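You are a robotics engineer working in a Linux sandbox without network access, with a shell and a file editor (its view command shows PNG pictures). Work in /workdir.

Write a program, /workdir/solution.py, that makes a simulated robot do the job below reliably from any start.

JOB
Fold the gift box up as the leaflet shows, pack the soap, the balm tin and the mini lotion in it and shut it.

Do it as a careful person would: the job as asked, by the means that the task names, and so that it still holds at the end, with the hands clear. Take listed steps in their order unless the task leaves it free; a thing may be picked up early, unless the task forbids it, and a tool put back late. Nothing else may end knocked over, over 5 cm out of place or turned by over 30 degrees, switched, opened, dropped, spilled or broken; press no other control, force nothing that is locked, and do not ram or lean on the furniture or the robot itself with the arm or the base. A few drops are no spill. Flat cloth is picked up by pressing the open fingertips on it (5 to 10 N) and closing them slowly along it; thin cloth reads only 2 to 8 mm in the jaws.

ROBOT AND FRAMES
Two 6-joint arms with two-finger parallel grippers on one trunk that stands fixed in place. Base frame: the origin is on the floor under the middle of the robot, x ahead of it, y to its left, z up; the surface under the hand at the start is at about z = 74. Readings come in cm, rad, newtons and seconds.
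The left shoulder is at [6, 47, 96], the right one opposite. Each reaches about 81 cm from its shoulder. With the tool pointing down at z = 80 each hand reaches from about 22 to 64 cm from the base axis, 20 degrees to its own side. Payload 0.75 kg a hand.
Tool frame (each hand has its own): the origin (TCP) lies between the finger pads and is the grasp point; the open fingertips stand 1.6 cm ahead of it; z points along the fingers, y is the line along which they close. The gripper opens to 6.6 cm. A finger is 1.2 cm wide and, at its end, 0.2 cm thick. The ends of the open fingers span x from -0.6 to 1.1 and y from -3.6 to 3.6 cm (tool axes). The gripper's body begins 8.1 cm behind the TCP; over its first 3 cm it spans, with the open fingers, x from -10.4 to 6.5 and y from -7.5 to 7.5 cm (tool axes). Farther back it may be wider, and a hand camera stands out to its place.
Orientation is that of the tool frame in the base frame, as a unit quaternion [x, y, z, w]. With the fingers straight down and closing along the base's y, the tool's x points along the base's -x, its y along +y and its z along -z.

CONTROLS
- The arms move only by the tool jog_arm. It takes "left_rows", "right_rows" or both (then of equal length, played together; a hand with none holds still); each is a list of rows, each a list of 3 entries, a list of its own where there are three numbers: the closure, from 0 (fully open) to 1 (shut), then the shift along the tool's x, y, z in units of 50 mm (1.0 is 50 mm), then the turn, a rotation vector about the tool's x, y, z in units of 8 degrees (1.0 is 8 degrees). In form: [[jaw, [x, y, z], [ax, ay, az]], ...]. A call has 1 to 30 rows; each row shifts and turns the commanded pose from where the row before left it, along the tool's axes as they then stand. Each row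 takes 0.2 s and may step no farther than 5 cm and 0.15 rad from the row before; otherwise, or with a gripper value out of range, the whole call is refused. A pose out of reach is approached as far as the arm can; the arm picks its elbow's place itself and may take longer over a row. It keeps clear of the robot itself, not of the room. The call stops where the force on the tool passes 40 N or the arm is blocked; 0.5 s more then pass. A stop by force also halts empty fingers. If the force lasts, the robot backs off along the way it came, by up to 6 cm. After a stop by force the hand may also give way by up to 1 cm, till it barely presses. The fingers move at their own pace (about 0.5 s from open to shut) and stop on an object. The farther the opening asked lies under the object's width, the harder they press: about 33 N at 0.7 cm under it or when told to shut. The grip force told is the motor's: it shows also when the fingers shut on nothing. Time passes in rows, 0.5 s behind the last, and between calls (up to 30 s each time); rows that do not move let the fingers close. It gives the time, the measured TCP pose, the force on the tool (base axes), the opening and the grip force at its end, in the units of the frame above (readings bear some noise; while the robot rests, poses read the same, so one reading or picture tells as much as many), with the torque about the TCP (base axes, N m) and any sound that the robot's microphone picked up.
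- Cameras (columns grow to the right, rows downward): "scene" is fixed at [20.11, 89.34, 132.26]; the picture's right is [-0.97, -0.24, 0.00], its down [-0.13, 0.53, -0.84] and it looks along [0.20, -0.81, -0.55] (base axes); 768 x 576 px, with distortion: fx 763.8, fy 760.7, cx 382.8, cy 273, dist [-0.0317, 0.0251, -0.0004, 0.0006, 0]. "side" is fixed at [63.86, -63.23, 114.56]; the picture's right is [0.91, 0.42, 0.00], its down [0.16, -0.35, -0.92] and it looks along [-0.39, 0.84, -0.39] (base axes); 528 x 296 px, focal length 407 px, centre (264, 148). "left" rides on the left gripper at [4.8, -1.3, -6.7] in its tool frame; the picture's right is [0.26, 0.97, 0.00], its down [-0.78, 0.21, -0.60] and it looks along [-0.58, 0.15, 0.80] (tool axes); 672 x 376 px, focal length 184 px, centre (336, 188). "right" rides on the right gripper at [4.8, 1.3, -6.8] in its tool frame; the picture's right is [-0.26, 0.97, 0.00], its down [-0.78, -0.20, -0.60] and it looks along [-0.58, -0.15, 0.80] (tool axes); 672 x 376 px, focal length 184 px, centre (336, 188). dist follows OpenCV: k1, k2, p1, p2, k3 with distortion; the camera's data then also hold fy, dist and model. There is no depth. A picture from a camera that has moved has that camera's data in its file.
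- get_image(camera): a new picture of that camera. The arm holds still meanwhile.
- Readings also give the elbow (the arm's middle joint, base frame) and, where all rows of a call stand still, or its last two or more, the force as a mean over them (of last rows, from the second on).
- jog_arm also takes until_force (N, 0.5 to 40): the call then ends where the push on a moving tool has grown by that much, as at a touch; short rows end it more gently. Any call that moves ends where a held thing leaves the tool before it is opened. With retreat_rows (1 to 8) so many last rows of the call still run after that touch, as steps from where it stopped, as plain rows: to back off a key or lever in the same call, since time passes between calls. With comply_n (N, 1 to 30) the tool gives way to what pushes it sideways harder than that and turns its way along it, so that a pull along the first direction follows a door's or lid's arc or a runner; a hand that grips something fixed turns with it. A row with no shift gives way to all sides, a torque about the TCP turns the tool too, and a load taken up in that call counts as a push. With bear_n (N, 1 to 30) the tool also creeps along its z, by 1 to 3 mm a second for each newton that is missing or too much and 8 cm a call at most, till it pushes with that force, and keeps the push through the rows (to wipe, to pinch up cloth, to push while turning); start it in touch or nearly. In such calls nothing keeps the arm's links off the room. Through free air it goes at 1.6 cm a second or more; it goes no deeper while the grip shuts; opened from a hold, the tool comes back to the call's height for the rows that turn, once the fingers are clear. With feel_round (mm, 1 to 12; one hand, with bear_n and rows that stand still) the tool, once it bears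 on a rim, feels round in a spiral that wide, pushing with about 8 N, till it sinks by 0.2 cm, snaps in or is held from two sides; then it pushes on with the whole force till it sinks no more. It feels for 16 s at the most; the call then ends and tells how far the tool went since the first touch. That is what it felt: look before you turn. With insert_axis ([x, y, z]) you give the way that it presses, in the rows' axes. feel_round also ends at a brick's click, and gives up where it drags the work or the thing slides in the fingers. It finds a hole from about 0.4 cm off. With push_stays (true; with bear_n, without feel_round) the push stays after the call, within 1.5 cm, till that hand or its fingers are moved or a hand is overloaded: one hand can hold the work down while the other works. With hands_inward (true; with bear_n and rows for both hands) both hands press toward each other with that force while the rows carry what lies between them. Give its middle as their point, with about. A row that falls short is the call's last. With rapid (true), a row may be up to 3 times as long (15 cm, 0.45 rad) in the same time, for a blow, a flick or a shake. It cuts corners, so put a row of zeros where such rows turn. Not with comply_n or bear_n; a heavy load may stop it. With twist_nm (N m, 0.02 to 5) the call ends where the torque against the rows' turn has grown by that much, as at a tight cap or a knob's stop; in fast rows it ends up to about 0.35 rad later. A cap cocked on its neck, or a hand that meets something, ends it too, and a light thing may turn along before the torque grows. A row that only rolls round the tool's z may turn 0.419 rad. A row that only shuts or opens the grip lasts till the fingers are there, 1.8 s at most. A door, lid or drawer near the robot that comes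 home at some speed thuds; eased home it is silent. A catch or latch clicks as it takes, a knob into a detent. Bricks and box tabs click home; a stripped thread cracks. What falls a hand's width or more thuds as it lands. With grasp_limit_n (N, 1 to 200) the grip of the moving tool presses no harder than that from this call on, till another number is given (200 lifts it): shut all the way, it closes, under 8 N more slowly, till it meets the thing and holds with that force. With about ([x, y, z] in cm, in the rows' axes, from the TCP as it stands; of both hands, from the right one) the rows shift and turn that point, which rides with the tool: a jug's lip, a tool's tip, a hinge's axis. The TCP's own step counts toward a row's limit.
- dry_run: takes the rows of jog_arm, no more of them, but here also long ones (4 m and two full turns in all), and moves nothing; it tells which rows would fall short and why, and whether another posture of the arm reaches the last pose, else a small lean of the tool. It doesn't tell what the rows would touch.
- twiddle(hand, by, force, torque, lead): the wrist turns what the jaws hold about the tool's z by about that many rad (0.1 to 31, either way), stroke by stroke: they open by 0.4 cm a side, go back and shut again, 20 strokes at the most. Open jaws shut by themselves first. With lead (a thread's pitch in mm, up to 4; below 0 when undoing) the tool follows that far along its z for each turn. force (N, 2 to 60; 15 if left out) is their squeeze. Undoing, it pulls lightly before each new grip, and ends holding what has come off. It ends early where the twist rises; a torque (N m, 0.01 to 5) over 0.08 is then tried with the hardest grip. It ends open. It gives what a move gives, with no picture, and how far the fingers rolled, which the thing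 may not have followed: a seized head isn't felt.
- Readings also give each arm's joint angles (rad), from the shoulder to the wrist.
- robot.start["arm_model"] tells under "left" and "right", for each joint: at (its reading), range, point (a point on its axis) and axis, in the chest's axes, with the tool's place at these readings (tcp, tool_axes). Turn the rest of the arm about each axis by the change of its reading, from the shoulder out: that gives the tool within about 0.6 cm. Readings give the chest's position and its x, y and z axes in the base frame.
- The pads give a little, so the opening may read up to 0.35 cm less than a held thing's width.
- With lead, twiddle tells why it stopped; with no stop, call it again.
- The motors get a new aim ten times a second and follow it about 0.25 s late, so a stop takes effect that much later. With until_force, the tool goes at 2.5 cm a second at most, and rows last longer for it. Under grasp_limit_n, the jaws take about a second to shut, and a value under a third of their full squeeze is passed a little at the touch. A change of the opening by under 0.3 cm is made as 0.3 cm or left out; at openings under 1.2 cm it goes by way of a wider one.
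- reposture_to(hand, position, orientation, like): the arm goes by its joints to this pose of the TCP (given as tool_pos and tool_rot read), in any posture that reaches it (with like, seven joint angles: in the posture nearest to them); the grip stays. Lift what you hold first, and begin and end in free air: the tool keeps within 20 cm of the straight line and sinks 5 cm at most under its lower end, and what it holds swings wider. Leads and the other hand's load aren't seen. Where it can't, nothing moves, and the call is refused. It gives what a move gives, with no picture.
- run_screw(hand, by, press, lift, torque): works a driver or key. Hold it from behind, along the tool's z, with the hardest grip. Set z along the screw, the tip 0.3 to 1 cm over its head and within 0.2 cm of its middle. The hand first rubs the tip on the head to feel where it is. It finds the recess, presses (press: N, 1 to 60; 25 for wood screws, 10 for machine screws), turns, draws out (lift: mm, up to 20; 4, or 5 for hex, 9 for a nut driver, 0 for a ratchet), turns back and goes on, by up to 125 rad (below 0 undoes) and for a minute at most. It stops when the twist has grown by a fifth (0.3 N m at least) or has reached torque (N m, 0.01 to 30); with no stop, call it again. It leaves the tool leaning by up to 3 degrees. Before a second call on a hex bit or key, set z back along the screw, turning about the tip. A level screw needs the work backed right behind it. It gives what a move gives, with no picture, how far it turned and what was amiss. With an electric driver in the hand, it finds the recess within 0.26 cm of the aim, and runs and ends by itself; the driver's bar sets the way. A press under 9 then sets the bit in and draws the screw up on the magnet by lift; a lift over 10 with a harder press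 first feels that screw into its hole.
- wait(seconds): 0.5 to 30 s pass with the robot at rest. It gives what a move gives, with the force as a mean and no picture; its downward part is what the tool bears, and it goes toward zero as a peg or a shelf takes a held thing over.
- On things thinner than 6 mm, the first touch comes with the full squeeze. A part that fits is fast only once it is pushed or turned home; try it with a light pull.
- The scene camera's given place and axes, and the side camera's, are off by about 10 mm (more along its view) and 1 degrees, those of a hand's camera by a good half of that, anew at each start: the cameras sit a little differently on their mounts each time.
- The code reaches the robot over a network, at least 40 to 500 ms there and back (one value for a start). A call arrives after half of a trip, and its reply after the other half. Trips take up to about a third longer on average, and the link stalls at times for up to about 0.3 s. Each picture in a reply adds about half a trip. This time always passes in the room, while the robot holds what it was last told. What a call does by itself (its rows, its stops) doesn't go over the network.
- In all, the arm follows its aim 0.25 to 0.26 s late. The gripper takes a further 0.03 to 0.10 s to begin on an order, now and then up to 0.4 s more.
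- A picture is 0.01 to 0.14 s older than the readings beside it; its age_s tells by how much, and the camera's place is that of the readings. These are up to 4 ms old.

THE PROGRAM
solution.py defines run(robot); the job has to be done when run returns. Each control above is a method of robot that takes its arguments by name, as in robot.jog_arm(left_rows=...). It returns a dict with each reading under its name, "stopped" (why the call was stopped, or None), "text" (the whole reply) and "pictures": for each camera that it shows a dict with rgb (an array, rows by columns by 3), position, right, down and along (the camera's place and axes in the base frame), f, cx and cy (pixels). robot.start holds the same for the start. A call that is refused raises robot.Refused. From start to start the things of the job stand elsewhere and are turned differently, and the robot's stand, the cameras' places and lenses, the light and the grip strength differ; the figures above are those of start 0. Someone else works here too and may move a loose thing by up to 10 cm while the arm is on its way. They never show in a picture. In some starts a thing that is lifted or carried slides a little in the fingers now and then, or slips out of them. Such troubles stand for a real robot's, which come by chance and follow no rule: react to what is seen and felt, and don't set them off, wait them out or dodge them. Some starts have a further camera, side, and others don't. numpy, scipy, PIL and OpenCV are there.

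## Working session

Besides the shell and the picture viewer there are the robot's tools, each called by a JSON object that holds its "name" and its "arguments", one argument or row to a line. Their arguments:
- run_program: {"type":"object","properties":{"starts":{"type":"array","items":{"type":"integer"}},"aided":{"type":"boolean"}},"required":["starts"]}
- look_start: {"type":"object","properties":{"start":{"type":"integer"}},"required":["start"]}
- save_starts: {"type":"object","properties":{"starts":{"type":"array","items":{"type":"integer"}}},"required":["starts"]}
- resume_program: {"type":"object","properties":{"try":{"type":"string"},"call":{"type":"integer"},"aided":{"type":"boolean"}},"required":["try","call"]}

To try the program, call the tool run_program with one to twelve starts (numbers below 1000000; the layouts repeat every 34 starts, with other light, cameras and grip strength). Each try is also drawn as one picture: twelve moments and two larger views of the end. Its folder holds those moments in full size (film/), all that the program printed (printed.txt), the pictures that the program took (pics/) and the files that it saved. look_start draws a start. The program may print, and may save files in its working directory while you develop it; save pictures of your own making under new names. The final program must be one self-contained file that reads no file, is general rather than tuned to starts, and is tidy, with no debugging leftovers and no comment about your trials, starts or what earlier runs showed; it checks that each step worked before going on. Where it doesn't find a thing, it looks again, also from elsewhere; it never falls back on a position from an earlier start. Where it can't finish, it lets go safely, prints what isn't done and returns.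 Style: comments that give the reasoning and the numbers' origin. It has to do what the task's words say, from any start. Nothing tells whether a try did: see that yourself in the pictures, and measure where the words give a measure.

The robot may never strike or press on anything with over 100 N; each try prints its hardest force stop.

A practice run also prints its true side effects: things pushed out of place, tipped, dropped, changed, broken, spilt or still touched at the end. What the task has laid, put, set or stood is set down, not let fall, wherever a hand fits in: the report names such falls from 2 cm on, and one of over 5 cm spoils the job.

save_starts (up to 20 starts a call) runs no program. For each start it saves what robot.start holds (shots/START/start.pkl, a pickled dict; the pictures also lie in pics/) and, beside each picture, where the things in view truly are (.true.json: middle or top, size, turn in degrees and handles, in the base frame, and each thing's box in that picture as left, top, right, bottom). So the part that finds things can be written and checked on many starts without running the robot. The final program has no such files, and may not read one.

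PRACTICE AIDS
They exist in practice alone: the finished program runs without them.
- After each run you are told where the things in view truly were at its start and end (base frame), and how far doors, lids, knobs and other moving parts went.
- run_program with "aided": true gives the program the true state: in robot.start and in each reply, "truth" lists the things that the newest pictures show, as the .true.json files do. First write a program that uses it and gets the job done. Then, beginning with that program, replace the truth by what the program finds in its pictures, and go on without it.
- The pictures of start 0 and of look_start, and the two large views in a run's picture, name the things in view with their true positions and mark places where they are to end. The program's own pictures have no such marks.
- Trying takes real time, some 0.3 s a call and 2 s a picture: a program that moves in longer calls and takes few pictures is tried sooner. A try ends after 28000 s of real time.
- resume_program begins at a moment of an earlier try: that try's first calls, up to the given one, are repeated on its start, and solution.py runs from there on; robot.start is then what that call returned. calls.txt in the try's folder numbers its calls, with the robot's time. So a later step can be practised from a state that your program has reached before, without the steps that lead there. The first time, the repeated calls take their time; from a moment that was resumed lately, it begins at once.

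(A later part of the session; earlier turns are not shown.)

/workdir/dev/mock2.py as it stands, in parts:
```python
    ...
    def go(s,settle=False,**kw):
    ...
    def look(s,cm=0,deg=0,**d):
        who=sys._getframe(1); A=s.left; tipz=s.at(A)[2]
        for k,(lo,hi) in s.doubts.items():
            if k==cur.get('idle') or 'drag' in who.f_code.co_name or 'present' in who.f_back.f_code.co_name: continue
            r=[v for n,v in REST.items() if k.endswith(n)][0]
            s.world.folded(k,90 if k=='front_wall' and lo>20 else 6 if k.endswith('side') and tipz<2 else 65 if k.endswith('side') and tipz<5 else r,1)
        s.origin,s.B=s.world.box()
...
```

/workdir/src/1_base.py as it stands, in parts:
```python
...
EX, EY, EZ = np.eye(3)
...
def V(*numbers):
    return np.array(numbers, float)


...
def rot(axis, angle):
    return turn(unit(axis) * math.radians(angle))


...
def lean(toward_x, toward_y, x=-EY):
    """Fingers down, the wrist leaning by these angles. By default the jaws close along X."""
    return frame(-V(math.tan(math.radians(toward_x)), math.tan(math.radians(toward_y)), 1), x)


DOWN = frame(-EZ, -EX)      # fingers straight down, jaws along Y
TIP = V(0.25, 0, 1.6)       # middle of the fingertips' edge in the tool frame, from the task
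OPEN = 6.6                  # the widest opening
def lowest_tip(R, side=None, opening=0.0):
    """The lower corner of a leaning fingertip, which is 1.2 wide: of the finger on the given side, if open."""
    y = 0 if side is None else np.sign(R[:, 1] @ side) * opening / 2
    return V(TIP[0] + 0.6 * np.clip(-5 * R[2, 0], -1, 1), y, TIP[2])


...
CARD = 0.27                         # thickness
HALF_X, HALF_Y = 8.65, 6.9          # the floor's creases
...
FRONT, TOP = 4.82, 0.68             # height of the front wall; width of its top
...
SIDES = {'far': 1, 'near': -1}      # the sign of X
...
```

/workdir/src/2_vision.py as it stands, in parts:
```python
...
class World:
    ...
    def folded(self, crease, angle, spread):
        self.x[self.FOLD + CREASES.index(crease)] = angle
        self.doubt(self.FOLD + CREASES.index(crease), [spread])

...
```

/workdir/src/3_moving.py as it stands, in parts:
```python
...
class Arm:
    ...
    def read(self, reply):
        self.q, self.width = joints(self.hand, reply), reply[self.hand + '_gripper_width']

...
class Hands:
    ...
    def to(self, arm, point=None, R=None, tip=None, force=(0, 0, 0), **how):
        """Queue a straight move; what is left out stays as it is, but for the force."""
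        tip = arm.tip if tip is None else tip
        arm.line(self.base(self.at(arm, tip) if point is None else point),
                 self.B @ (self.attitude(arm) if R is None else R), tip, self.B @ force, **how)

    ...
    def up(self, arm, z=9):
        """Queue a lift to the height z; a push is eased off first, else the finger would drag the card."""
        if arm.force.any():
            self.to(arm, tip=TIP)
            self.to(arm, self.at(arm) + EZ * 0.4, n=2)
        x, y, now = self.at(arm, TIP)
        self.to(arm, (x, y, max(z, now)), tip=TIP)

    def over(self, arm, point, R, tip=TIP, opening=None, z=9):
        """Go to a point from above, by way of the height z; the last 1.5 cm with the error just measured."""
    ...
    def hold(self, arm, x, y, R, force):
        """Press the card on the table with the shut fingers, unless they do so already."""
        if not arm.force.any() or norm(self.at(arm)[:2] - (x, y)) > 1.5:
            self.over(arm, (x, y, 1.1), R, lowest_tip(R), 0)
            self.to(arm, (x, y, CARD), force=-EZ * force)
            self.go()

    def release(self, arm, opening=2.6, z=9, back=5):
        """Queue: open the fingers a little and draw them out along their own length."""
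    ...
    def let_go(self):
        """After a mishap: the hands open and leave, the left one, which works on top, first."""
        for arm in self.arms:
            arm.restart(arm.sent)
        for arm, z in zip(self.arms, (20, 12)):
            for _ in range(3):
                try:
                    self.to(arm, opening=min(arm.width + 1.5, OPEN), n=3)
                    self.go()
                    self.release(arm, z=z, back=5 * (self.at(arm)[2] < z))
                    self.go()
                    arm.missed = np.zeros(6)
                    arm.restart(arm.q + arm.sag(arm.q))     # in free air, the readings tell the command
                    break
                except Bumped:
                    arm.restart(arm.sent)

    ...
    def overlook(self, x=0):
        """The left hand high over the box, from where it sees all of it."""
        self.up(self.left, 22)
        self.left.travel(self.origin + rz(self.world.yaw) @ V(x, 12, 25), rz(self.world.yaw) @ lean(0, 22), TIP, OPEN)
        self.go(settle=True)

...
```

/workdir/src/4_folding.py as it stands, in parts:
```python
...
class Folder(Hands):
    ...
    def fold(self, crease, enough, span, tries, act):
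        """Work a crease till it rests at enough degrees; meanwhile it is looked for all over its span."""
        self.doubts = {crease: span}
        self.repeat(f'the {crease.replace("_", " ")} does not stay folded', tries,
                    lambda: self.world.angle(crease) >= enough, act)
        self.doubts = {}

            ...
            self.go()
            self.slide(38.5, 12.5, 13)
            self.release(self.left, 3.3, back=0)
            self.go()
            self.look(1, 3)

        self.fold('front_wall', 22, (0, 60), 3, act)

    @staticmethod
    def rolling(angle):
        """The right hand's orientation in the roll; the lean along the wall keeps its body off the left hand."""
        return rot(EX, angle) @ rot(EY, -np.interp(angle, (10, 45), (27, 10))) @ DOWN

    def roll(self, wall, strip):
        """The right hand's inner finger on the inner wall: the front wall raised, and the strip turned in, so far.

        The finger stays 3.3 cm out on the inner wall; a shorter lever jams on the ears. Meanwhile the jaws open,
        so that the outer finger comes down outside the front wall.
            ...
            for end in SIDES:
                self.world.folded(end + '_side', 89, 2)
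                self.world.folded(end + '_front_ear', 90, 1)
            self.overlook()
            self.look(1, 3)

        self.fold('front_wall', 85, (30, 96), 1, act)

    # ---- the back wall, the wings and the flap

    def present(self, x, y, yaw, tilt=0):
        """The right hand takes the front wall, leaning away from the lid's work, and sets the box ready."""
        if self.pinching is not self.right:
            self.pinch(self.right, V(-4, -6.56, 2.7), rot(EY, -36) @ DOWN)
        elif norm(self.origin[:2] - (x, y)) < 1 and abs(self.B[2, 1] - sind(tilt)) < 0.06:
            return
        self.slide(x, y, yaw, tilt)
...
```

```bash
cd /workdir; cat dev/mock2.py; cat dev/msum.py
```

```text
"""offline kinematic check of src/*: python3 dev/mock2.py start [start..] [-v]; prints margins that are small"""
import sys,os,pickle,math,glob,numpy as np; sys.path.insert(0,'/workdir/dev')
os.chdir('/workdir')
from geom import truth
from scipy.spatial import cKDTree
def boxpts(x0,x1,y0,y1,h0,h1,d=1.2):
    g=[np.linspace(a,b,max(2,int(abs(b-a)/d)+2)) for a,b in((x0,x1),(y0,y1),(h0,h1))]
    P=np.stack(np.meshgrid(*g),-1).reshape(-1,3); m=np.zeros(len(P),bool)
    for i in range(3): m|=(P[:,i]==g[i][0])|(P[:,i]==g[i][-1])
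    P=P[m]; P[:,2]=1.6-P[:,2]; return P
BODY=np.vstack([boxpts(-3,3.5,-7.6,7.6,9.7,13),boxpts(4.8,6.5,-2.2,2.2,8.2,10.5),boxpts(-11,-6,-2.2,2.2,11.2,16),boxpts(-3.5,3.5,-3.5,3.5,13,24)])
import functools
@functools.lru_cache(None)
def cloud(w):
    F=[(.25+sx*(.6+.315*min(h,7.3)),sy*(w/2+(.105*h if k==0 else .2+.424*h)),1.6-h) for h in np.arange(0,9.7,.8) for sx in(-1,0,1) for sy in(-1,1) for k in(0,1)]
    return np.vstack([BODY,np.clip(F,[-9,-7.6,-20],[9,7.6,9])])
src=''.join(open(f).read() for f in sorted(glob.glob('src/*.py')))
lim=4 if '-v' in sys.argv else 2 if '-m' in sys.argv else 1.2
only=[a[2:] for a in sys.argv if a.startswith('--')]
NAMES={'soap':'soap','tin':'balm tin','lotion':'mini lotion'}
for st in [a for a in sys.argv[1:] if a[0]!='-']:
    M={}; exec(compile(src,'src','exec'),M); T=truth(int(st)); start=pickle.load(open(f'shots/{st}/start.pkl','rb')); trace={'left':[],'right':[]}; top={}; V=M['V']; rz=M['rz']; cur={'step':'','held':None}; worst={}
    T.setdefault('leaflet',__import__('json').load(open('dev/leaflets.json'))[st if st!='6' else '17']); d_=V(*T['soap']['centre'])-T['mini lotion']['centre']
    T.setdefault('parts board',dict(centre=[*(V(*T['soap']['centre'])-d_/2)[:2],74.4],size=[14,25.6,.8],yaw=math.degrees(math.atan2(d_[1],d_[0]))+90))
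    oa=M['Arm'].aim; og=M['Hands'].go
    def aim(s,q):
        n=len(s.rows); oa(s,q); trace[s.hand]+=[(q,s.opening)]*(len(s.rows)-n); top[s.hand]=max(top.get(s.hand,0),s.command[1])
    def boxdist(c,it): e=np.abs((c-it['centre'])@rz(it['yaw']))-np.array(it['size'])/2; return np.linalg.norm(np.maximum(e,0),axis=1).min()
    def go(s,settle=False,**kw):
        n=max(map(len,trace.values())); m={}; idx={}; f=sys._getframe(1); who=[]
        while len(who)<2 and f:
            if f.f_code.co_name not in('<lambda>','repeat','fold'): who.append(f'{f.f_code.co_name}:{f.f_lineno}')
            f=f.f_back
        def mn(k,v):
            if v<m.get(k,99): m[k]=v; idx[k]=f'{i}/{n}'
        for i in range(n if not only or cur['step'] in only else 0):
            C={}
            for A in s.arms:
                t=trace[A.hand]; q,w=t[min(i,len(t)-1)] if t else (A.meant,A.opening); p,R=A.pose(q); c=C[A.hand]=p+cloud(round(w,1))@R.T; h=A.hand[0]
                if not t: continue
                mn(h+'ext',60.6-np.linalg.norm(p-19.98*R[:,2]-M['SHOULDER'][A.hand])+.5); mn(h+'q4',math.degrees(min(q[4],2.2-q[4]))/10); mn(h+'q35',(175-math.degrees(np.abs(q[[3,5]]).max()))/5)
                mn(h+'plat',np.maximum(c[:,0]-17,c[:,2]-83.3).min()-.6); mn(h+'tab',c[:len(BODY),2].min()-74)
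                for n_ in('soap','balm tin','mini lotion','parts board'):
                    if n_ in T and (cur['step'] not in('pack','shut')): mn(h+n_[:4],boxdist(c,T[n_])+.5)
                    elif n_ in T: mn(h+n_[:4],boxdist(c[:len(BODY)],T[n_])+.5)
                L=T['leaflet']; l=(c-L['centre'])@rz(L['yaw']+90)
                mn(h+'leaf',np.linalg.norm(np.maximum(np.c_[((c[:,2]-74)*.7-9.65-l[:,0])*.82,np.abs(l[:,1])-21,c[:,2]-100.5],0),axis=1).min()-1)
            dd=cKDTree(C['left']).query(C['right'])[0]; 
            if dd.min()<m.get('gg',99): where=f'{i}/{n}',((C['right'][dd.argmin()]-s.origin)@s.B).round()
            mn('gg',dd.min())
        for t in trace.values(): t.clear()
        for h in top: m[h[0]+'q1']=70-math.degrees(top[h])+.7
        top.clear()
        if cur['step'] not in('survey',) and 'parts board' in T:
            card=np.vstack([M['RIM'][M['OWNER']==k]@R.T+t for k,(R,t) in enumerate(s.world.poses(s.world.x).values())]); m['card']=boxdist(card,T['parts board'])+1.1
        bad={k:round(float(v),1) for k,v in m.items() if v<lim}
        if bad and (not only or cur['step'] in only): print(st,cur['step'],*who,bad,*[idx.get(k,'') for k in bad],*(where[1:] if 'gg' in bad else ()))
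        return og(s,settle)
    REST=dict(side=85,ear=88,wing=87,flap=60,front_wall=34,back_wall=42,lid=90)
    def look(s,cm=0,deg=0,**d):
        who=sys._getframe(1); A=s.left; tipz=s.at(A)[2]
        for k,(lo,hi) in s.doubts.items():
            if k==cur.get('idle') or 'drag' in who.f_code.co_name or 'present' in who.f_back.f_code.co_name: continue
            r=[v for n,v in REST.items() if k.endswith(n)][0]
            s.world.folded(k,90 if k=='front_wall' and lo>20 else 6 if k.endswith('side') and tipz<2 else 65 if k.endswith('side') and tipz<5 else r,1)
        s.origin,s.B=s.world.box()
    def find(w,cam,*a):
        b=T['gift box']; w.put((*b['centre'][:2],74),b['yaw']); return True
    def find_good(cam,name,around,span):
        t=T[NAMES[name]]; return (V(*t['centre'][:2],around[2]+M['GOODS'][name][0][2]),t['yaw']+(0 if t['size'][0]>t['size'][1] else 90)) if span!=3 else None
    oc=M['Job'].carry
    def carry(s,arm,name,top_,yaw,goal):
        pl=s.plan(arm,name,top_,yaw,goal)
        if '-p' in sys.argv: print(st,'carry',arm.hand,name,top_.round(1),'->',goal.round(1),None if pl is None else (round(math.degrees(math.asin(pl[0][2,0]))),round(math.degrees(math.asin(pl[0][2,1])))))
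        cur['held']=(arm,M['GOODS'][name][0][1]); t=T[NAMES[name]]; oc(s,arm,name,top_,yaw,goal); cur['held']=None
        d=pl[1]@pl[0].T; t['centre']=[*goal[:2],goal[2]+1.1]; t['yaw']+=math.degrees(math.atan2(d[1,0],d[0,0]))
    def top_view(cam,image,centre,span,step):
        _,cells=otv(dict(p=V(0,0,200),R=np.diag([1.,-1,-1]),cx=0,cy=0,f=1),np.zeros((4,4),np.float32),centre,span,step); P=cells.reshape(-1,3); j=jobs[0]
        def on(it): return (np.abs((P-it['centre'])@rz(it['yaw']))[:,:2]<np.array(it['size'][:2])/2).all(1)
        b=(P-j.origin)@j.B; red=(np.abs(b[:,0])<9)&(b[:,1]>-7.4)&(b[:,1]<22); tone=np.tile(V(0,-.1,100),(len(P),1)); tone[on(T['parts board'])|(P[:,0]<31)]=0,.05,100; tone[red]=0,.4,50
        return tone.reshape(cells.shape).astype(np.float32),cells
    otv=M['top_view']; M['top_view']=top_view
    M['Hands'].look=look; M['World'].find_box=find; M['World'].fit=lambda *a:True; M['Arm'].aim=aim; M['Hands'].go=go; M['Hands'].picture=lambda s,n:{'tone':0}; M['find_good']=find_good; M['Job'].carry=carry
    class Robot:
        Refused=KeyError
        def jog_arm(r,**k):
            d=dict(start,stopped=None,text='')
            for A in jobs[0].arms:
                q=A.meant*M['JOINT_SIGNS'][A.hand]; d[A.hand+'_joint angles']=[q[0],q[1],0,*q[2:]]
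                d[A.hand+'_gripper_width']=max(A.opening,cur['held'][1] if cur['held'] and cur['held'][0] is A else 0)
            return d
        def wait(r,**k): return r.jog_arm()
    r=Robot(); r.start=start; jobs=[M['Job'](r)]
    def let_go(s): raise
    M['Hands'].let_go=let_go
    try:
        for cur['step'] in jobs[0].STEPS: getattr(jobs[0],cur['step'])()
    except Exception as e:
        import traceback; print(st,'EXC',repr(e),[f.name+':'+str(f.lineno) for f in traceback.extract_tb(e.__traceback__)][1:])
import re,collections,sys
R=collections.defaultdict(list)
for l in open('/tmp/m.txt'):
    if 'EXC' in l: print(l.strip())
    m=re.match(r'(\d+) (\w+) (\S+) (\S+) (\{.*\})',l)
    if m:
        for k,v in eval(m[5]).items():
            k=k[0]+'item' if k[1:] in('soap','balm','mini') else k
            R[(m[2],m[3]+' '+m[4] if '-l' in sys.argv else m[3].split(':')[0],k)].append((v,int(m[1])))
for k,v in R.items():
    w={}
    for x,s in v: w[s]=min(w.get(s,9),x)
    print(*k,len(w),' '.join(f'{s}:{x}' for s,x in sorted(w.items(),key=lambda t:t[1])[:6]))
run32: rest 85 seen after 143 max; run33: dwell does NOT raise set (checking why)
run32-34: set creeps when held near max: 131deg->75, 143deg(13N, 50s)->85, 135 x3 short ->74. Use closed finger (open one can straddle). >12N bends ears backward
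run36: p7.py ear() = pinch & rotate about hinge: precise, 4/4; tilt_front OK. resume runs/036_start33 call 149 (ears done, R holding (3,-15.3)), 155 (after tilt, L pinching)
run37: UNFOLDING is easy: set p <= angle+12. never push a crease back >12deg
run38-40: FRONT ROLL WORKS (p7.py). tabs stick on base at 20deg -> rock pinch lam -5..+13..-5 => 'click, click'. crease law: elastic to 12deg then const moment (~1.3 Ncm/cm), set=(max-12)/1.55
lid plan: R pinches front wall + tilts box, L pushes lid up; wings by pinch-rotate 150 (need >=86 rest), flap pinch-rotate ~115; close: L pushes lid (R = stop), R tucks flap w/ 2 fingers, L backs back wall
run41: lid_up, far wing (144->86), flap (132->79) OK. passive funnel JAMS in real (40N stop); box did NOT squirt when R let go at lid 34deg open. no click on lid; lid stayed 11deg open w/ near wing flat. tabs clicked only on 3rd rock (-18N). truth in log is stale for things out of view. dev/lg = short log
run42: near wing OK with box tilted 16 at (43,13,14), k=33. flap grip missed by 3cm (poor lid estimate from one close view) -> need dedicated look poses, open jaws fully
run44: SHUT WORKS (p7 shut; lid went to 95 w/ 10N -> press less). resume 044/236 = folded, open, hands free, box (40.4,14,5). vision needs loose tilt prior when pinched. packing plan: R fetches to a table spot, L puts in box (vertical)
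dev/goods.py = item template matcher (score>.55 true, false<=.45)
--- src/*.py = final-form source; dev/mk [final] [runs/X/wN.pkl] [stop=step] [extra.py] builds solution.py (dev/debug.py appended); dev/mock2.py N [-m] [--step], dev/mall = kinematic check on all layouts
```

```bash
cd /workdir; python3 dev/mock2.py 23 8 33 -m --roll_front; dev/lg 30 runs/046_start23; dev/lg 22 runs/046_start8; sed -n '/def roll/,/^def [a-qs-z]/p' dev/p7.py
```

```text
23 roll_front over:753 hold:758 {'lq4': 1.3} 0/7
23 roll_front over:753 act:1183 {'rsoap': 1.4, 'rbalm': 1.5} 0/1 0/1
23 roll_front act:1188 roll_front:1212 {'rsoap': 0.7, 'rbalm': 1.7} 2/18 0/18
23 roll_front over:753 act:1195 {'gg': 0.1} 16/17 [ 3. -4. 19.]
23 roll_front over:753 act:1195 {'gg': 0.3} 0/1 [ 3. -4. 17.]
23 roll_front act:1199 roll_front:1212 {'gg': 0.1} 1/3 [ 3. -4. 17.]
23 roll_front act:1199 roll_front:1212 {'gg': 0.4} 0/2 [ 3. -4. 17.]
23 roll_front act:1199 roll_front:1212 {'gg': 0.4} 0/2 [ 3. -4. 17.]
23 roll_front act:1201 roll_front:1212 {'gg': 0.0} 7/11 [ 3. -4. 17.]
23 roll_front act:1203 roll_front:1212 {'gg': 0.6} 5/6 [ 1. -4. 24.]
23 roll_front overlook:804 act:1209 {'gg': 1.1} 0/10 [ 0. -4. 26.]
8 roll_front over:753 hold:758 {'lq4': 1.3} 0/7
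8 roll_front over:753 act:1183 {'rsoap': 1.5} 0/1
8 roll_front act:1188 roll_front:1212 {'rsoap': 1.8} 0/18
8 roll_front over:753 act:1195 {'gg': 0.1} 16/17 [ 3. -4. 19.]
8 roll_front over:753 act:1195 {'gg': 0.3} 0/1 [ 3. -4. 17.]
8 roll_front act:1199 roll_front:1212 {'gg': 0.1} 1/3 [ 3. -4. 17.]
8 roll_front act:1199 roll_front:1212 {'gg': 0.4} 0/2 [ 3. -4. 17.]
8 roll_front act:1199 roll_front:1212 {'gg': 0.4} 0/2 [ 3. -4. 17.]
8 roll_front act:1201 roll_front:1212 {'gg': 0.0} 7/11 [ 3. -4. 17.]
8 roll_front act:1203 roll_front:1212 {'gg': 0.6} 5/6 [ 1. -4. 24.]
8 roll_front overlook:804 act:1209 {'gg': 1.1} 0/10 [ 0. -4. 26.]
33 roll_front over:753 hold:758 {'lq4': 1.3} 0/7
33 roll_front over:753 act:1183 {'rsoap': 1.9} 0/1
33 roll_front act:1188 roll_front:1212 {'rsoap': 2.0} 0/18
33 roll_front over:753 act:1195 {'gg': 0.1} 16/17 [ 3. -4. 19.]
33 roll_front over:753 act:1195 {'gg': 0.3} 0/1 [ 3. -4. 17.]
33 roll_front act:1199 roll_front:1212 {'gg': 0.1} 1/3 [ 3. -4. 17.]
33 roll_front act:1199 roll_front:1212 {'gg': 0.4} 0/2 [ 3. -4. 17.]
33 roll_front act:1199 roll_front:1212 {'gg': 0.4} 0/2 [ 3. -4. 17.]
33 roll_front act:1201 roll_front:1212 {'gg': 0.0} 7/11 [ 3. -4. 17.]
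33 roll_front act:1203 roll_front:1212 {'gg': 0.6} 5/6 [ 1. -4. 24.]
33 roll_front overlook:804 act:1209 {'gg': 1.1} 0/10 [ 0. -4. 26.]
#142 pinch<act2 l -8.7,-0.1,2.0 e 0.2,-0.1,0.1 F 0,-1,1 w0.20 | -0.1,-0.0,-0.4 ffe=86 fs=82 ns=85  
#143 swing<act2 l -8.8,-6.3,7.3 e 0.1,0.4,0.1 F -4,6,2 w0.20 | 0.2,-4.4,0.6 T69 ffe=85 fs=82 fw=65 wt=3  
#145 swing<act2 l -8.8,-2.1,5.7 e 0.1,0.2,0.0 F 2,-3,-3 w0.20 | 0.0,-1.0,0.6 T31 ffe=85 fs=82 fw=26 iw=3 nfe=86 ns=86  
#146 act2<crease_front r 4.8,-18.0,9.9 e -0.7,-0.0,-1.1 F 5,5,-1 w0.00 | 0.0,-0.8,1.6 T31 ffe=85 fs=82 fw=30 nbe=86 nfe=86 ns=84  
#147 swing<act2 l -8.9,-0.1,2.1 e -0.0,-0.1,0.2 F -1,-0,5 w0.20 | -0.3,-0.1,-0.4 T1 ffe=85 fs=82 fw=31 nbe=86 nfe=86 ns=86  
#148 act2<crease_front r -7.0,-30.1,13.3 e -0.4,0.0,-0.7 F 2,3,-2 w0.00 | -0.3,-0.1,-0.4 T1 ffe=85 fs=82? fw=31 nbe=86 nfe=86 ns=86  
#149 slide<act2 l -8.7,0.0,2.1 e 0.2,0.0,0.2 F 0,3,2 w0.20 | -0.1,0.2,1.0 ffe=85 fs=82? fw=31 nbe=86 nfe=86 ns=86  
#150 act2<crease_front l -9.0,0.1,9.0 e -0.1,0.1,0.0 F 1,1,-2 w3.30 | -0.1,0.2,1.0 ffe=85 fs=82 fw=31 nbe=86 nfe=86 ns=84  
#152 LOOK SL at 38.4,12.8,14.1 fw=34  | -0.0,-0.1,-0.1 ffe=85 fs=82 fw=31 nbe=86 nfe=86 ns=84
== #152 t=350 roll_front
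-- #152 t=350 try: the front wall does not stay folded
#155 hold<act2 l 0.1,4.5,0.0 e 0.1,0.2,-0.2 F -2,8,25 w0.00 | -0.0,-0.2,-0.1 ffe=85 fs=82 fw=31 nbe=86 nfe=86 ns=84  
#158 act2<roll_front r 0.2,-14.5,3.7 e 0.2,-0.2,0.1 F -3,-3,2 w0.00 | 0.1,-0.2,-0.1 ffe=85 fs=82 fw=34 nbe=86 nfe=86 ns=84  
#159 act2<roll_front r 0.1,-10.6,6.1 e 0.1,0.1,0.1 F 0,-1,-3 w0.00 | 0.1,-0.2,-0.1 ffe=85 fs=82 fw=59 iw=3 nbe=86 nfe=86 ns=84 wt=4  
#160 act2<roll_front r 0.1,-8.0,7.5 e 0.1,0.0,-0.1 F -5,-4,1 w2.22 | 0.1,-0.2,-0.1 fs=82 fw=82 iw=3 nbe=86 ns=84 wt=4  
#161 act2<roll_front r 0.1,-6.3,7.6 e 0.1,-0.4,-0.4 F -3,-6,1 w3.59 | 0.1,-0.2,-0.1 ffe=97 fs=82 iw=7 nbe=86 nfe=100 ns=84 wt=10  
#162 act2<roll_front r 0.6,-5.4,6.6 e 0.6,-0.7,-0.0 F -3,-6,9 w4.27 | 0.1,-0.2,-0.1 ffe=109 fs=82 fw=93 iw=11 nbe=86 nfe=117 ns=83 wt=34  
#163 act2<roll_front r 0.6,-4.9,5.7 e 0.6,-0.6,0.8 F -9,-11,18 w4.84 | 0.1,-0.2,-0.1 ffe=106 fs=83 iw=12 nbe=86 nfe=107 ns=83 wt=64  
#164 act2<roll_front r 0.7,-4.7,5.6 e 0.7,-0.7,2.1 F -17,-17,27 w4.33 | 0.1,-0.1,-0.1 ffe=107 fs=84 iw=16 nbe=86 nfe=107 ns=84 wt=65  
#165 act2<roll_front r 0.9,-4.8,5.6 e 0.9,-0.4,3.8 F 1,2,4 w3.98 | 0.3,0.0,0.9 ffe=107 fs=84 iw=13 nbe=86 nfe=107 ns=84 wt=69 stopped in row 5 (right hand): the force on the tool passed its limit at 40 N (the readings are from after the stop); the commanded po
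#166 let_go<roll_front l 0.3,4.4,0.2 e 0.0,-0.2,0.3 F -0,-1,-2 w1.54 | 0.4,0.1,0.9 ffe=104 fs=84 iw=11 nbe=86 nfe=105 ns=84 wt=68  
#167 let_go<roll_front l -0.2,7.0,20.2 e -0.6,-0.3,0.2 F 0,0,-2 w2.64 | 0.4,0.1,0.9 ffe=100 fs=84 iw=11 nbe=86 nfe=101 ns=84 wt=68  
#168 let_go<roll_front r 1.2,-4.7,6.6 e 0.3,0.1,1.0 F -1,-0,0 w5.19 | 0.2,1.6,0.9 fbe=86 fs=84 fw=86 iw=7 nbe=86 ns=84 wt=52  
#169 let_go<roll_front r -1.1,-6.8,13.2 e 0.4,-0.0,1.2 F -0,0,-2 w5.19 | -0.8,4.1,-0.1 fbe=86 ffe=86 fs=84 fw=52 iw=5 nbe=86 ns=84 wt=38  
#172 LOOK SL at 37.5,17.0,13.9 fw=76 OFF fw+24 wt-38 iw-5 | 0.1,-0.1,0.1 fbe=86 ffe=86 fs=84 fw=52 iw=5 nbe=86 ns=84 wt=38
STOPPED roll_front Stuck('the front wall does not stay folded') ['roll_front:1191', 'fold:887', '_repeat:1600', 'repeat:882']
#173 let_go<run l 0.3,7.9,25.8 e -0.0,0.0,0.1 F 0,0,0 | 0.1,-0.1,0.1 fbe=86 ffe=86 fs=84 fw=52 iw=5 nbe=86 ns=84 wt=38  
#174 let_go<run l 0.3,7.9,25.8 e -0.0,-0.0,0.1 F 1,-0,-0 | 0.1,-0.1,0.1 fbe=86 ffe=86 fs=84 fw=52 iw=5 nbe=86 ns=84 wt=38  
#175 let_go<run r -1.2,-11.1,13.5 e 0.0,-0.0,0.2 F -1,0,-2 | 0.1,-0.1,0.1 fbe=86 ffe=86 fs=84 fw=52 iw=5 nbe=86 ns=84 wt=38  
#176 let_go<run r -1.1,-11.1,13.6 e 0.0,0.0,0.3 F 0,0,-2 | 0.1,-0.1,0.1 fbe=86 ffe=86 fs=84 fw=52 iw=5 nbe=86 ns=84 wt=38  
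#195 act2<roll_front r -0.5,-6.9,0.7 e -0.5,-0.8,-1.0 F -5,-8,-0 w0.86 | -0.1,-0.4,-0.3 T1 iw=119 nbe=86 wt=61  
#196 rock<act2 r -0.5,-6.8,0.7 e -0.5,-0.2,-1.1 F 10,10,-5 w0.86 | -0.1,-0.4,-0.3 iw=120 nbe=86 wt=60  
#197 rock<act2 r -0.7,-7.0,0.6 e -0.7,-0.5,-1.2 F -4,-5,16 w0.94 | -0.2,-0.5,-1.3 iw=118 nbe=86 wt=61  
#198 rock<act2 r -0.6,-6.9,0.6 e -0.6,-0.4,-1.2 F 11,12,6 w0.90 | -0.2,-0.5,-1.3 iw=119 nbe=86 wt=61  
#199 rock<act2 r -0.7,-7.1,0.4 e -0.7,-0.5,-1.4 F -5,-5,16 w0.94 | -0.2,-0.5,-1.3 iw=118 nbe=86 wt=62  
#200 rock<act2 r -0.8,-7.0,0.3 e -0.8,-0.4,-1.5 F 11,13,6 w0.90 | -0.2,-0.5,-1.3 iw=118 nbe=86 wt=61  
#201 rock<act2 r -0.8,-7.0,0.5 e -0.8,-0.4,-1.3 F -5,-6,16 w0.97 | -0.3,-0.5,-1.3 iw=118 nbe=86 wt=61  
#202 rock<act2 r -0.8,-6.9,0.4 e -0.8,-0.4,-1.4 F 11,11,5 w0.90 | -0.3,-0.5,-1.3 iw=119 nbe=86 wt=60  
#203 rock<act2 r -0.8,-7.1,0.4 e -0.8,-0.5,-1.4 F -5,-5,16 w0.97 | -0.3,-0.5,-1.3 iw=119 nbe=86 wt=60  
#204 rock<act2 r -0.8,-7.0,0.3 e -0.8,-0.5,-1.5 F 11,11,5 w0.90 | -0.3,-0.5,-1.3 iw=120 nbe=86 wt=60  
#205 rock<act2 r -0.8,-7.1,0.4 e -0.8,-0.5,-1.4 F -4,-6,17 w0.94 | -0.3,-0.6,-1.3 iw=119 nbe=86 wt=60  
#206 act2<roll_front l -0.4,3.7,11.8 e -0.4,-0.1,-0.2 F -0,-0,-3 w0.00 r -2.7,-7.0,8.3 e -0.4,-0.2,-0.7 F 2,1,-2 w2.42 | -1.9,-2.1,-1.3 T11 fbe=86 iw=111 nbe=86 wt=48  
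#210 let_go<look l -0.7,11.7,24.6 e -0.0,0.1,0.0 F 0,-0,0 | -1.9,-2.0,-1.3 T12 fbe=86 iw=111 nbe=86 wt=48  
#211 let_go<look l -0.7,11.7,24.6 e -0.0,0.1,0.0 F -1,-0,-0 | -1.9,-2.0,-1.3 T12 fbe=86 iw=111 nbe=86 wt=48  
#212 let_go<look r -3.0,-6.9,8.4 e -0.4,0.1,-0.1 F 1,1,0 w3.94 | -2.0,-2.8,-1.3 T12 fbe=86 fw=82 iw=90 nbe=86 wt=39  
#213 let_go<look r -5.2,-7.3,12.5 e -0.4,-0.2,-0.5 F 4,5,0 w3.90 | -4.4,-1.6,-2.3 fbe=86 ffe=86 fs=85 fw=51 iw=71 nbe=86 ns=86 wt=34  
#217 LOOK s!l!SL at 34.5,11.4,10.9 fw=43 OFF iw+27 | -0.1,-0.3,0.1 fbe=86 ffe=86 fs=85 fw=51? iw=71 nbe=86 nfe=87? ns=86 wt=34?
STOPPED roll_front Stuck('the front wall does not stay folded') ['roll_front:1191', 'fold:887', '_repeat:1600', 'repeat:882']
#218 let_go<run l 4.0,12.4,25.1 e 0.1,-0.0,0.1 F 0,-0,1 | -0.1,-0.3,0.1 fbe=86 ffe=86 fs=85 fw=51? iw=71 nbe=86 nfe=87? ns=86 wt=34?  
#219 let_go<run l 4.0,12.4,25.1 e 0.1,-0.0,0.1 F 0,0,1 | -0.1,-0.3,0.1 fbe=86 ffe=86 fs=85 fw=51? iw=71 nbe=86 nfe=87? ns=86 wt=34?  
#220 let_go<run r -9.1,-32.2,24.3 e -0.0,-0.1,0.0 F 0,0,0 w5.38 | -0.1,-0.3,0.1 fbe=86 ffe=86 fs=85 fw=51? iw=71 nbe=86 nfe=87? ns=86 wt=34?  
#221 let_go<run r -9.1,-32.2,24.3 e -0.0,-0.1,0.0 F -0,1,1 w5.38 | -0.1,-0.3,0.1 fbe=86 ffe=86 fs=85 fw=51? iw=71 nbe=86 nfe=87? ns=86 wt=34?  
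    def roll(s):
        A=s.R
        def key(y,z,lam,w,fy=0,fz=0):
            R=rot(EX,lam)@rot(EY,-np.interp(lam,(10,45),(27,10)))@frame(-EZ,-EX)
            return dict(q=(0,y,z),R=R,P=V(.25,np.sign(R[1,1])*w/2,1.6),F=(0,fy,fz),jaw=1-w/6.6)
        k=key(-18,3.6,46,0); s.over(A,(0,-18.5,7),k['R'],k['P'],k['jaw']); s.to(A,**k); s.go(learn=True)
        for i,k in enumerate(s.ROLL): s.to(A,**key(*k),n=5); s.go(f'K{i+1}')
        s.to(A,**key(-5,1.7,-5,2.4,-6,-2),n=5); s.to(A,(0,-6.1,1.7),P=TIP,jaw=1,n=4); s.go('K10'); clicks=0
        for lam,fz in((5,0),(-5,-12),(13,0),(-5,-12),(13,0),(-6,-18)):
            k=key(-6.56+max(0,A.w-.95)/2,1.8,lam,0); s.to(A,k['q'],k['R'],TIP,F=EZ*fz,n=5); s.go(f'lam{lam}'); clicks+=s.last['text'].count('click')
            if clicks>=2: break
        s.to(A,s.at(A),key(0,0,3,0)['R'],n=3); s.go('level')
    def lid_up(s,tilt=20):
        A=s.R; q=s.at(A); R=s.B.T@A.goal[1]; o=V(0,-7.03,0); back=V(0,6.9,.135); L=s.L; H=lean(0,45,x=EY)
        def pose(t,b,r=19,**k):
            Q=rot(EX,t); s.to(A,o+Q@(q-o),Q@R,**k); return o+Q@(back+rot(EX,b)@V(0,r,-.14)-o)
        s.up(L,9); L.travel(s.c+s.B@V(0,30,14),s.B@H,TIP,1); s.go(learn=True)
        s.to(L,(0,32,8)); pose(tilt,0); s.go('tilted'); s.to(L,(0,25,8)); s.go('under')
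        for t,b in((tilt,5),(tilt,15),(tilt,25),(15,40),(8,57),(0,75),(0,87),(0,99)): s.to(L,pose(t,b,n=3),n=3,F=rot(EX,t+b)@EZ)
        s.go('up'); s.dwell(8)
        for b in range(90,39,-10): s.to(L,pose(0,b,n=2),n=2)
        s.to(L,(0,26,16)); s.to(L,(0,26,24)); s.go('rest')
    def lid(s,more=0):
        b,a=s.W.angle('back wall')+more,s.W.angle('lid'); Q=rot(EX,a+b); return V(0,6.9,.135)+rot(EX,b)@EY*4.81,Q@EY,Q@EZ
    def regrip(s,x=-4,g=36):
        A=s.R; R=rot(EY,-g)@frame(-EZ,-EX); s.to(A,s.at(A),jaw=.65,n=3); s.to(A,(x+1,-6.56,3),R); s.to(A,(x,-6.56,2.7)); s.go(learn=True); s.to(A,s.at(A),jaw=1,n=4); s.go('regrip')
    def slide(s,A,x,y,yaw,tilt=0):
        q=s.at(A); R=s.B.T@A.goal[1]; o=V(0,-7.03,0); s.B=rz(yaw)@rot(EX,tilt); s.c=V(x,y,TABLE)+rz(yaw)@o-s.B@o; s.to(A,q,R,step=1.5); s.go('carry'); s.W.tilted(s.c,yaw,tilt)
    def look_lid(s,**folds):
        A=s.L; s.up(A,22); A.travel(s.c+rz(s.W.yaw)@V(0,12,25),rz(s.W.yaw)@lean(0,22,x=-EY),TIP,0); s.go()
        s.check('left',1,3,**{**dict(back_wall=(42,6,18,70),lid=(0,5)),**folds}); s.see('scene',(9,6,4,3,2))
    def bend(s,pose,top,rest,t,z=21,a0=0):
        A=s.L; q,R=pose(a0); s.over(A,q-R[:,2]*4.5,R,TIP,.2,z=z); s.to(A,q); s.go(learn=True); s.to(A,q,jaw=1,n=4); s.go('grip')
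        for a in np.linspace(a0,top,24): s.to(A,*pose(a),n=1)
        s.go('turn'); s.dwell(t)
        for a in np.linspace(top,rest,10)[1:]: s.to(A,*pose(a),n=1)
        q,R=pose(rest); s.to(A,q,jaw=.65,n=3); s.to(A,q-R[:,2]*5); s.up(A,z); s.go('rest')
    def wing(s,sg,top=150,t=20,k=33,blk=1):
        H,u,n=s.lid(); o=H+u*9.2+sg*EX*8.17
        def pose(a): d=sg*EX*cosd(a)+n*sind(a); return o+d*2.6,frame(-u*cosd(k)-d*sind(k),-blk*d)
        s.bend(pose,top,88,t)
    def flap(s,top=110,t=2,blk=1,k=5,x=2):
        b=s.W.angle('back wall')
        def pose(a):
            H,u,n=s.lid(np.interp(a,(60,top),(0,min(0,148-top-b)))); d=u*cosd(a)+n*sind(a); return H+u*12.79+EX*x+d*1.6,frame(-d*cosd(k)+EX*sind(k),-blk*EX)
        s.bend(pose,top,.6*top,t,a0=s.W.angle('flap'))
    def let_go(s,A):
        q=s.at(A); R=s.B.T@A.goal[1]; s.to(A,q,jaw=.6,n=3); s.to(A,q+R[:,2]*-5); s.up(A,9); s.go('free'); s.W.tilted(V(*s.c[:2],TABLE),s.W.yaw,0,False); s.adopt()
    def shut(s,x=0):
        A,R=s.L,s.R; b0=s.W.angle('back wall'); f0=s.W.angle('flap')
        def on_lid(a,r,gap=0): return V(x,6.9,.135)+rot(EX,min(a,87))@EY*4.81+rot(EX,a)@V(0,r,-.14-gap)
        def push(a,gap=0,r=None,fy=0,**k):
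            r=r or np.interp(a,(50,145),(11.5,5.3)); q=on_lid(a,r,gap); lam=np.interp(a,(50,90,150,168),(52,44,44,38)); Q=rot(EX,-lam)@frame(-EZ,-EX)
            return dict(q=q,R=Q,P=V(.25,-np.sign(Q[1,1])*3.5,1.6),jaw=0,F=rot(EX,a)@EZ*np.interp(a,(b0,90),(0,20))/r+EY*fy,**k)
        k=push(b0,2.5,16); s.over(A,k['q'],k['R'],k['P'],0,z=21); s.to(A,**push(b0,2)); s.go('behind',learn=True)
        Q=lean(-10,-45,x=-EY); s.over(R,(x,-6.55,5.8),Q,corner(Q),1); s.to(R,(x,-6.55,4.95),F=(0,0,-18)); s.go('hold')
        for a in np.linspace(b0,144,13): s.to(A,**push(a,n=2)); s.to(R,s.at(R),F=(0,np.interp(a,(b0,90,120,144),(1,5,5,1)),-18),n=2)
        s.go('over'); s.to(R,s.at(R)); s.to(R,(x,-10,7),n=3); s.go('clear'); s.to(A,**push(155,n=5)); s.to(R,(x,-11,11)); s.go('lower',learn=True)
        def on_flap(a,f,r,gap=0,F=0,**k): G=rot(EX,a+f); return dict(q=on_lid(a,12.79,-.14)+G@V(0,r,-.14-gap),R=Q,P=V(.25-.6*np.interp(a+f,(215,235),(0,1)),0,1.6),F=G@EZ*F,**k)
        s.to(R,**on_flap(155,f0,2.8,1.2)); s.go('front',learn=True)
        for f in np.linspace(f0,106,6): F=(f-f0)/(106-f0)*5; s.to(R,**on_flap(155,f,2.7,F=F,n=2)); s.to(A,**push(155,fy=-F*.7,n=2))
        s.go('tuck')
        for a,r in((159,2.4),(163,1.9),(166,1.4)): s.to(R,**on_flap(a,104,r,F=6,n=3)); s.to(A,**push(a,fy=-4,n=3))
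        s.go('in'); s.to(R,(x,-8,8)); s.to(A,**push(166,n=3)); s.to(R,(x,-7.5,10)); s.to(R,on_lid(166,11.3,1.2),P=corner(Q)); s.go('free')
        s.to(R,on_lid(166,11.3)); s.go(); s.to(R,on_lid(180,11.5),F=(0,0,-10),n=8); s.to(A,s.at(A)+V(0,1,1.5),n=4); s.go('shut'); s.dwell(5); s.up(R,12); s.up(A,14); s.go('off')
```

```bash
cd /workdir; python3 - <<'EOF'
import re
s=open('src/4_folding.py').read()
a=s.index("    @staticmethod\n    def rolling(angle):"); b=s.index("    # ---- the back wall, the wings and the flap")
new='''    def roll(self, wall, strip, shift=(0, 0, 0)):
        """The right hand's inner finger on the inner wall: the front wall raised, and the strip turned in, so far.

        The finger stays 3.3 cm out on the inner wall; a shorter lever jams on the ears. Meanwhile the jaws open,
        so that the outer finger comes down outside the front wall.
        """
        def along(angle):
            return rot(EX, -angle) @ -EY

        inward = along(180 + strip)
        point = (FRONT * EZ + TOP * along(90 + np.clip(strip - 10, 0, 90)) + 3.3 * along(90 + strip)
                 - inward * CARD / 2)
        opening = np.interp(strip, (0, 60, 100, 160), (0, point[1] + 1.8, point[1] + 1, point[1] + 0.8))
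        angle = min(45, np.interp(strip, (0, 40, 100, 160), (45, 28, 10, -3)) + 90 - wall)
        R = rot(EX, angle) @ rot(EY, -np.interp(angle, (10, 45), (27, 10))) @ DOWN      # clear of the left hand
        force = 22 / (3.3 + TOP * (strip < 100) + FRONT * (wall < 91))      # these creases resist with 22 N cm
        Q = rot(EX, 90 - wall)
        return dict(point=V(-1.5, -HALF_Y, CARD / 2) + Q @ point + shift, R=R, opening=opening,
                    tip=TIP + EY * np.sign(R[1, 1]) * opening / 2, force=force * Q @ inward)

    def seat_tabs(self):
        """The right hand pinches the doubled wall lightly, and the left one presses its top till the tabs click."""
        left, right = self.arms
        # The tabs drag on the floor, so the finger rises as the jaws shut: its friction lifts them.
        self.to(right, (-1.5, -6.56, 2.6), tip=TIP, force=2 * EZ, opening=0, n=5)
        heard = self.go()
        self.to(right, (-1.5, -6.56, 2.3), rot(EY, -36) @ DOWN, n=4)
        heard += self.go(grasp_limit_n=9)
        R = lean(20, 33)
        self.over(left, (6.3, -6.3, 6), R, lowest_tip(R), 0)
        for force in (12, 20, 28):
            if heard.count('click') < 2:
                self.to(left, (6.3, -6.3, 5.05), force=-force * EZ)
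                heard += self.go()
        self.up(left, 7)
        self.to(left, (9, 0, 10))
        self.go()
        self.release(right)
        self.go(grasp_limit_n=200)
        return 'click' in heard

    def roll_front(self):
        world, right = self.world, self.right

        def expect(*angles):
            for crease, angle in zip(('front_wall', 'wall_top', 'inner_wall'), angles):
                world.folded(crease, angle, 3)

        def act():
            wall, strip = world.angle('front_wall') - 7, max(0, world.angle('wall_top') + world.angle('inner_wall'))
            expect(52, 36, 60)      # where they come to rest if this fails
            self.doubts = {'inner_wall': (0, 108), 'front_wall': (30, 96)}
            self.hold(self.left, 0, 4.3, lean(3, 38), 20)
            start = self.roll(wall, strip, (0, -2.3, 0.3 + strip / 40))
            self.over(right, *(start[key] for key in ('point', 'R', 'tip', 'opening')), z=11)
            for angle in np.linspace(wall, 90, 5):
                self.to(right, **self.roll(angle, strip), n=3)
            for angle in np.arange(160, strip + 5, -20)[::-1]:
                self.to(right, **self.roll(91, angle), n=3)
                self.go()
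            if self.seat_tabs():
                expect(90, 80, 100)
                del self.doubts['inner_wall']
                for end in SIDES:
                    world.folded(end + '_side', 89, 2)
                    world.folded(end + '_front_ear', 90, 1)
            self.overlook()
            self.look(1, 3)

        self.fold('front_wall', 85, (30, 96), 3, act)

'''
s=s[:a]+new+s[b:]
open('src/4_folding.py','w').write(s)
EOF
sed -i "s/return og(s,settle)/return og(s,settle)+'click click'*(cur['step']=='roll_front' and s.left.force[2]<-21)/" dev/mock2.py
python3 dev/mock2.py 23 8 33 -m --roll_front
```

```text
23 roll_front over:753 hold:758 {'lq4': 1.3} 0/7
23 EXC TypeError("can't multiply sequence by non-int of type 'numpy.bool'") ['roll_front:1225', 'fold:888', 'repeat:877', 'act:1208', 'hold:758', 'over:753', 'go:58']
8 roll_front over:753 hold:758 {'lq4': 1.3} 0/7
8 EXC TypeError("can't multiply sequence by non-int of type 'numpy.bool'") ['roll_front:1225', 'fold:888', 'repeat:877', 'act:1208', 'hold:758', 'over:753', 'go:58']
33 roll_front over:753 hold:758 {'lq4': 1.3} 0/7
33 EXC TypeError("can't multiply sequence by non-int of type 'numpy.bool'") ['roll_front:1225', 'fold:888', 'repeat:877', 'act:1208', 'hold:758', 'over:753', 'go:58']
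```

```bash
cd /workdir; sed -i "s/'click click'\*(cur/'click click'*int(cur/" dev/mock2.py
python3 dev/mock2.py 23 8 33 -m --roll_front
```

```text
23 roll_front over:753 hold:758 {'lq4': 1.3} 0/7
23 roll_front over:753 act:1210 {'rsoap': 1.8} 0/1
23 roll_front act:1215 roll_front:1225 {'rsoap': 1.4} 2/18
23 roll_front over:753 seat_tabs:1185 {'gg': 1.7} 0/1 [ 1. -4. 18.]
23 roll_front seat_tabs:1189 act:1216 {'gg': 1.7} 0/3 [ 1. -4. 18.]
23 roll_front seat_tabs:1189 act:1216 {'gg': 1.8} 0/2 [ 1. -4. 18.]
23 roll_front seat_tabs:1189 act:1216 {'gg': 1.8} 0/2 [ 1. -4. 18.]
23 roll_front seat_tabs:1192 act:1216 {'gg': 1.7} 7/13 [ 1. -4. 18.]
8 roll_front over:753 hold:758 {'lq4': 1.3} 0/7
8 roll_front over:753 seat_tabs:1185 {'gg': 1.7} 0/1 [ 1. -4. 18.]
8 roll_front seat_tabs:1189 act:1216 {'gg': 1.7} 0/3 [ 1. -4. 18.]
8 roll_front seat_tabs:1189 act:1216 {'gg': 1.8} 0/2 [ 1. -4. 18.]
8 roll_front seat_tabs:1189 act:1216 {'gg': 1.8} 0/2 [ 1. -4. 18.]
8 roll_front seat_tabs:1192 act:1216 {'gg': 1.7} 7/13 [ 1. -4. 18.]
33 roll_front over:753 hold:758 {'lq4': 1.3} 0/7
33 roll_front over:753 seat_tabs:1185 {'gg': 1.7} 0/1 [ 1. -4. 18.]
33 roll_front seat_tabs:1189 act:1216 {'gg': 1.7} 0/3 [ 1. -4. 18.]
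33 roll_front seat_tabs:1189 act:1216 {'gg': 1.8} 0/2 [ 1. -4. 18.]
33 roll_front seat_tabs:1189 act:1216 {'gg': 1.8} 0/2 [ 1. -4. 18.]
33 roll_front seat_tabs:1192 act:1216 {'gg': 1.7} 7/13 [ 1. -4. 18.]
```

```bash
cd /workdir; python3 - <<'EOF'
s=open('src/3_moving.py').read()
s=s.replace("""                    self.to(arm, opening=min(arm.width + 1.5, OPEN), n=3)
                    self.go()
""","""                    self.to(arm, opening=min(arm.width + 1.5, OPEN), n=3)
                    self.go(grasp_limit_n=200)
""")
open('src/3_moving.py','w').write(s)
EOF
dev/mk runs/046_start23/w152.pkl
```

```text
(no output)
```

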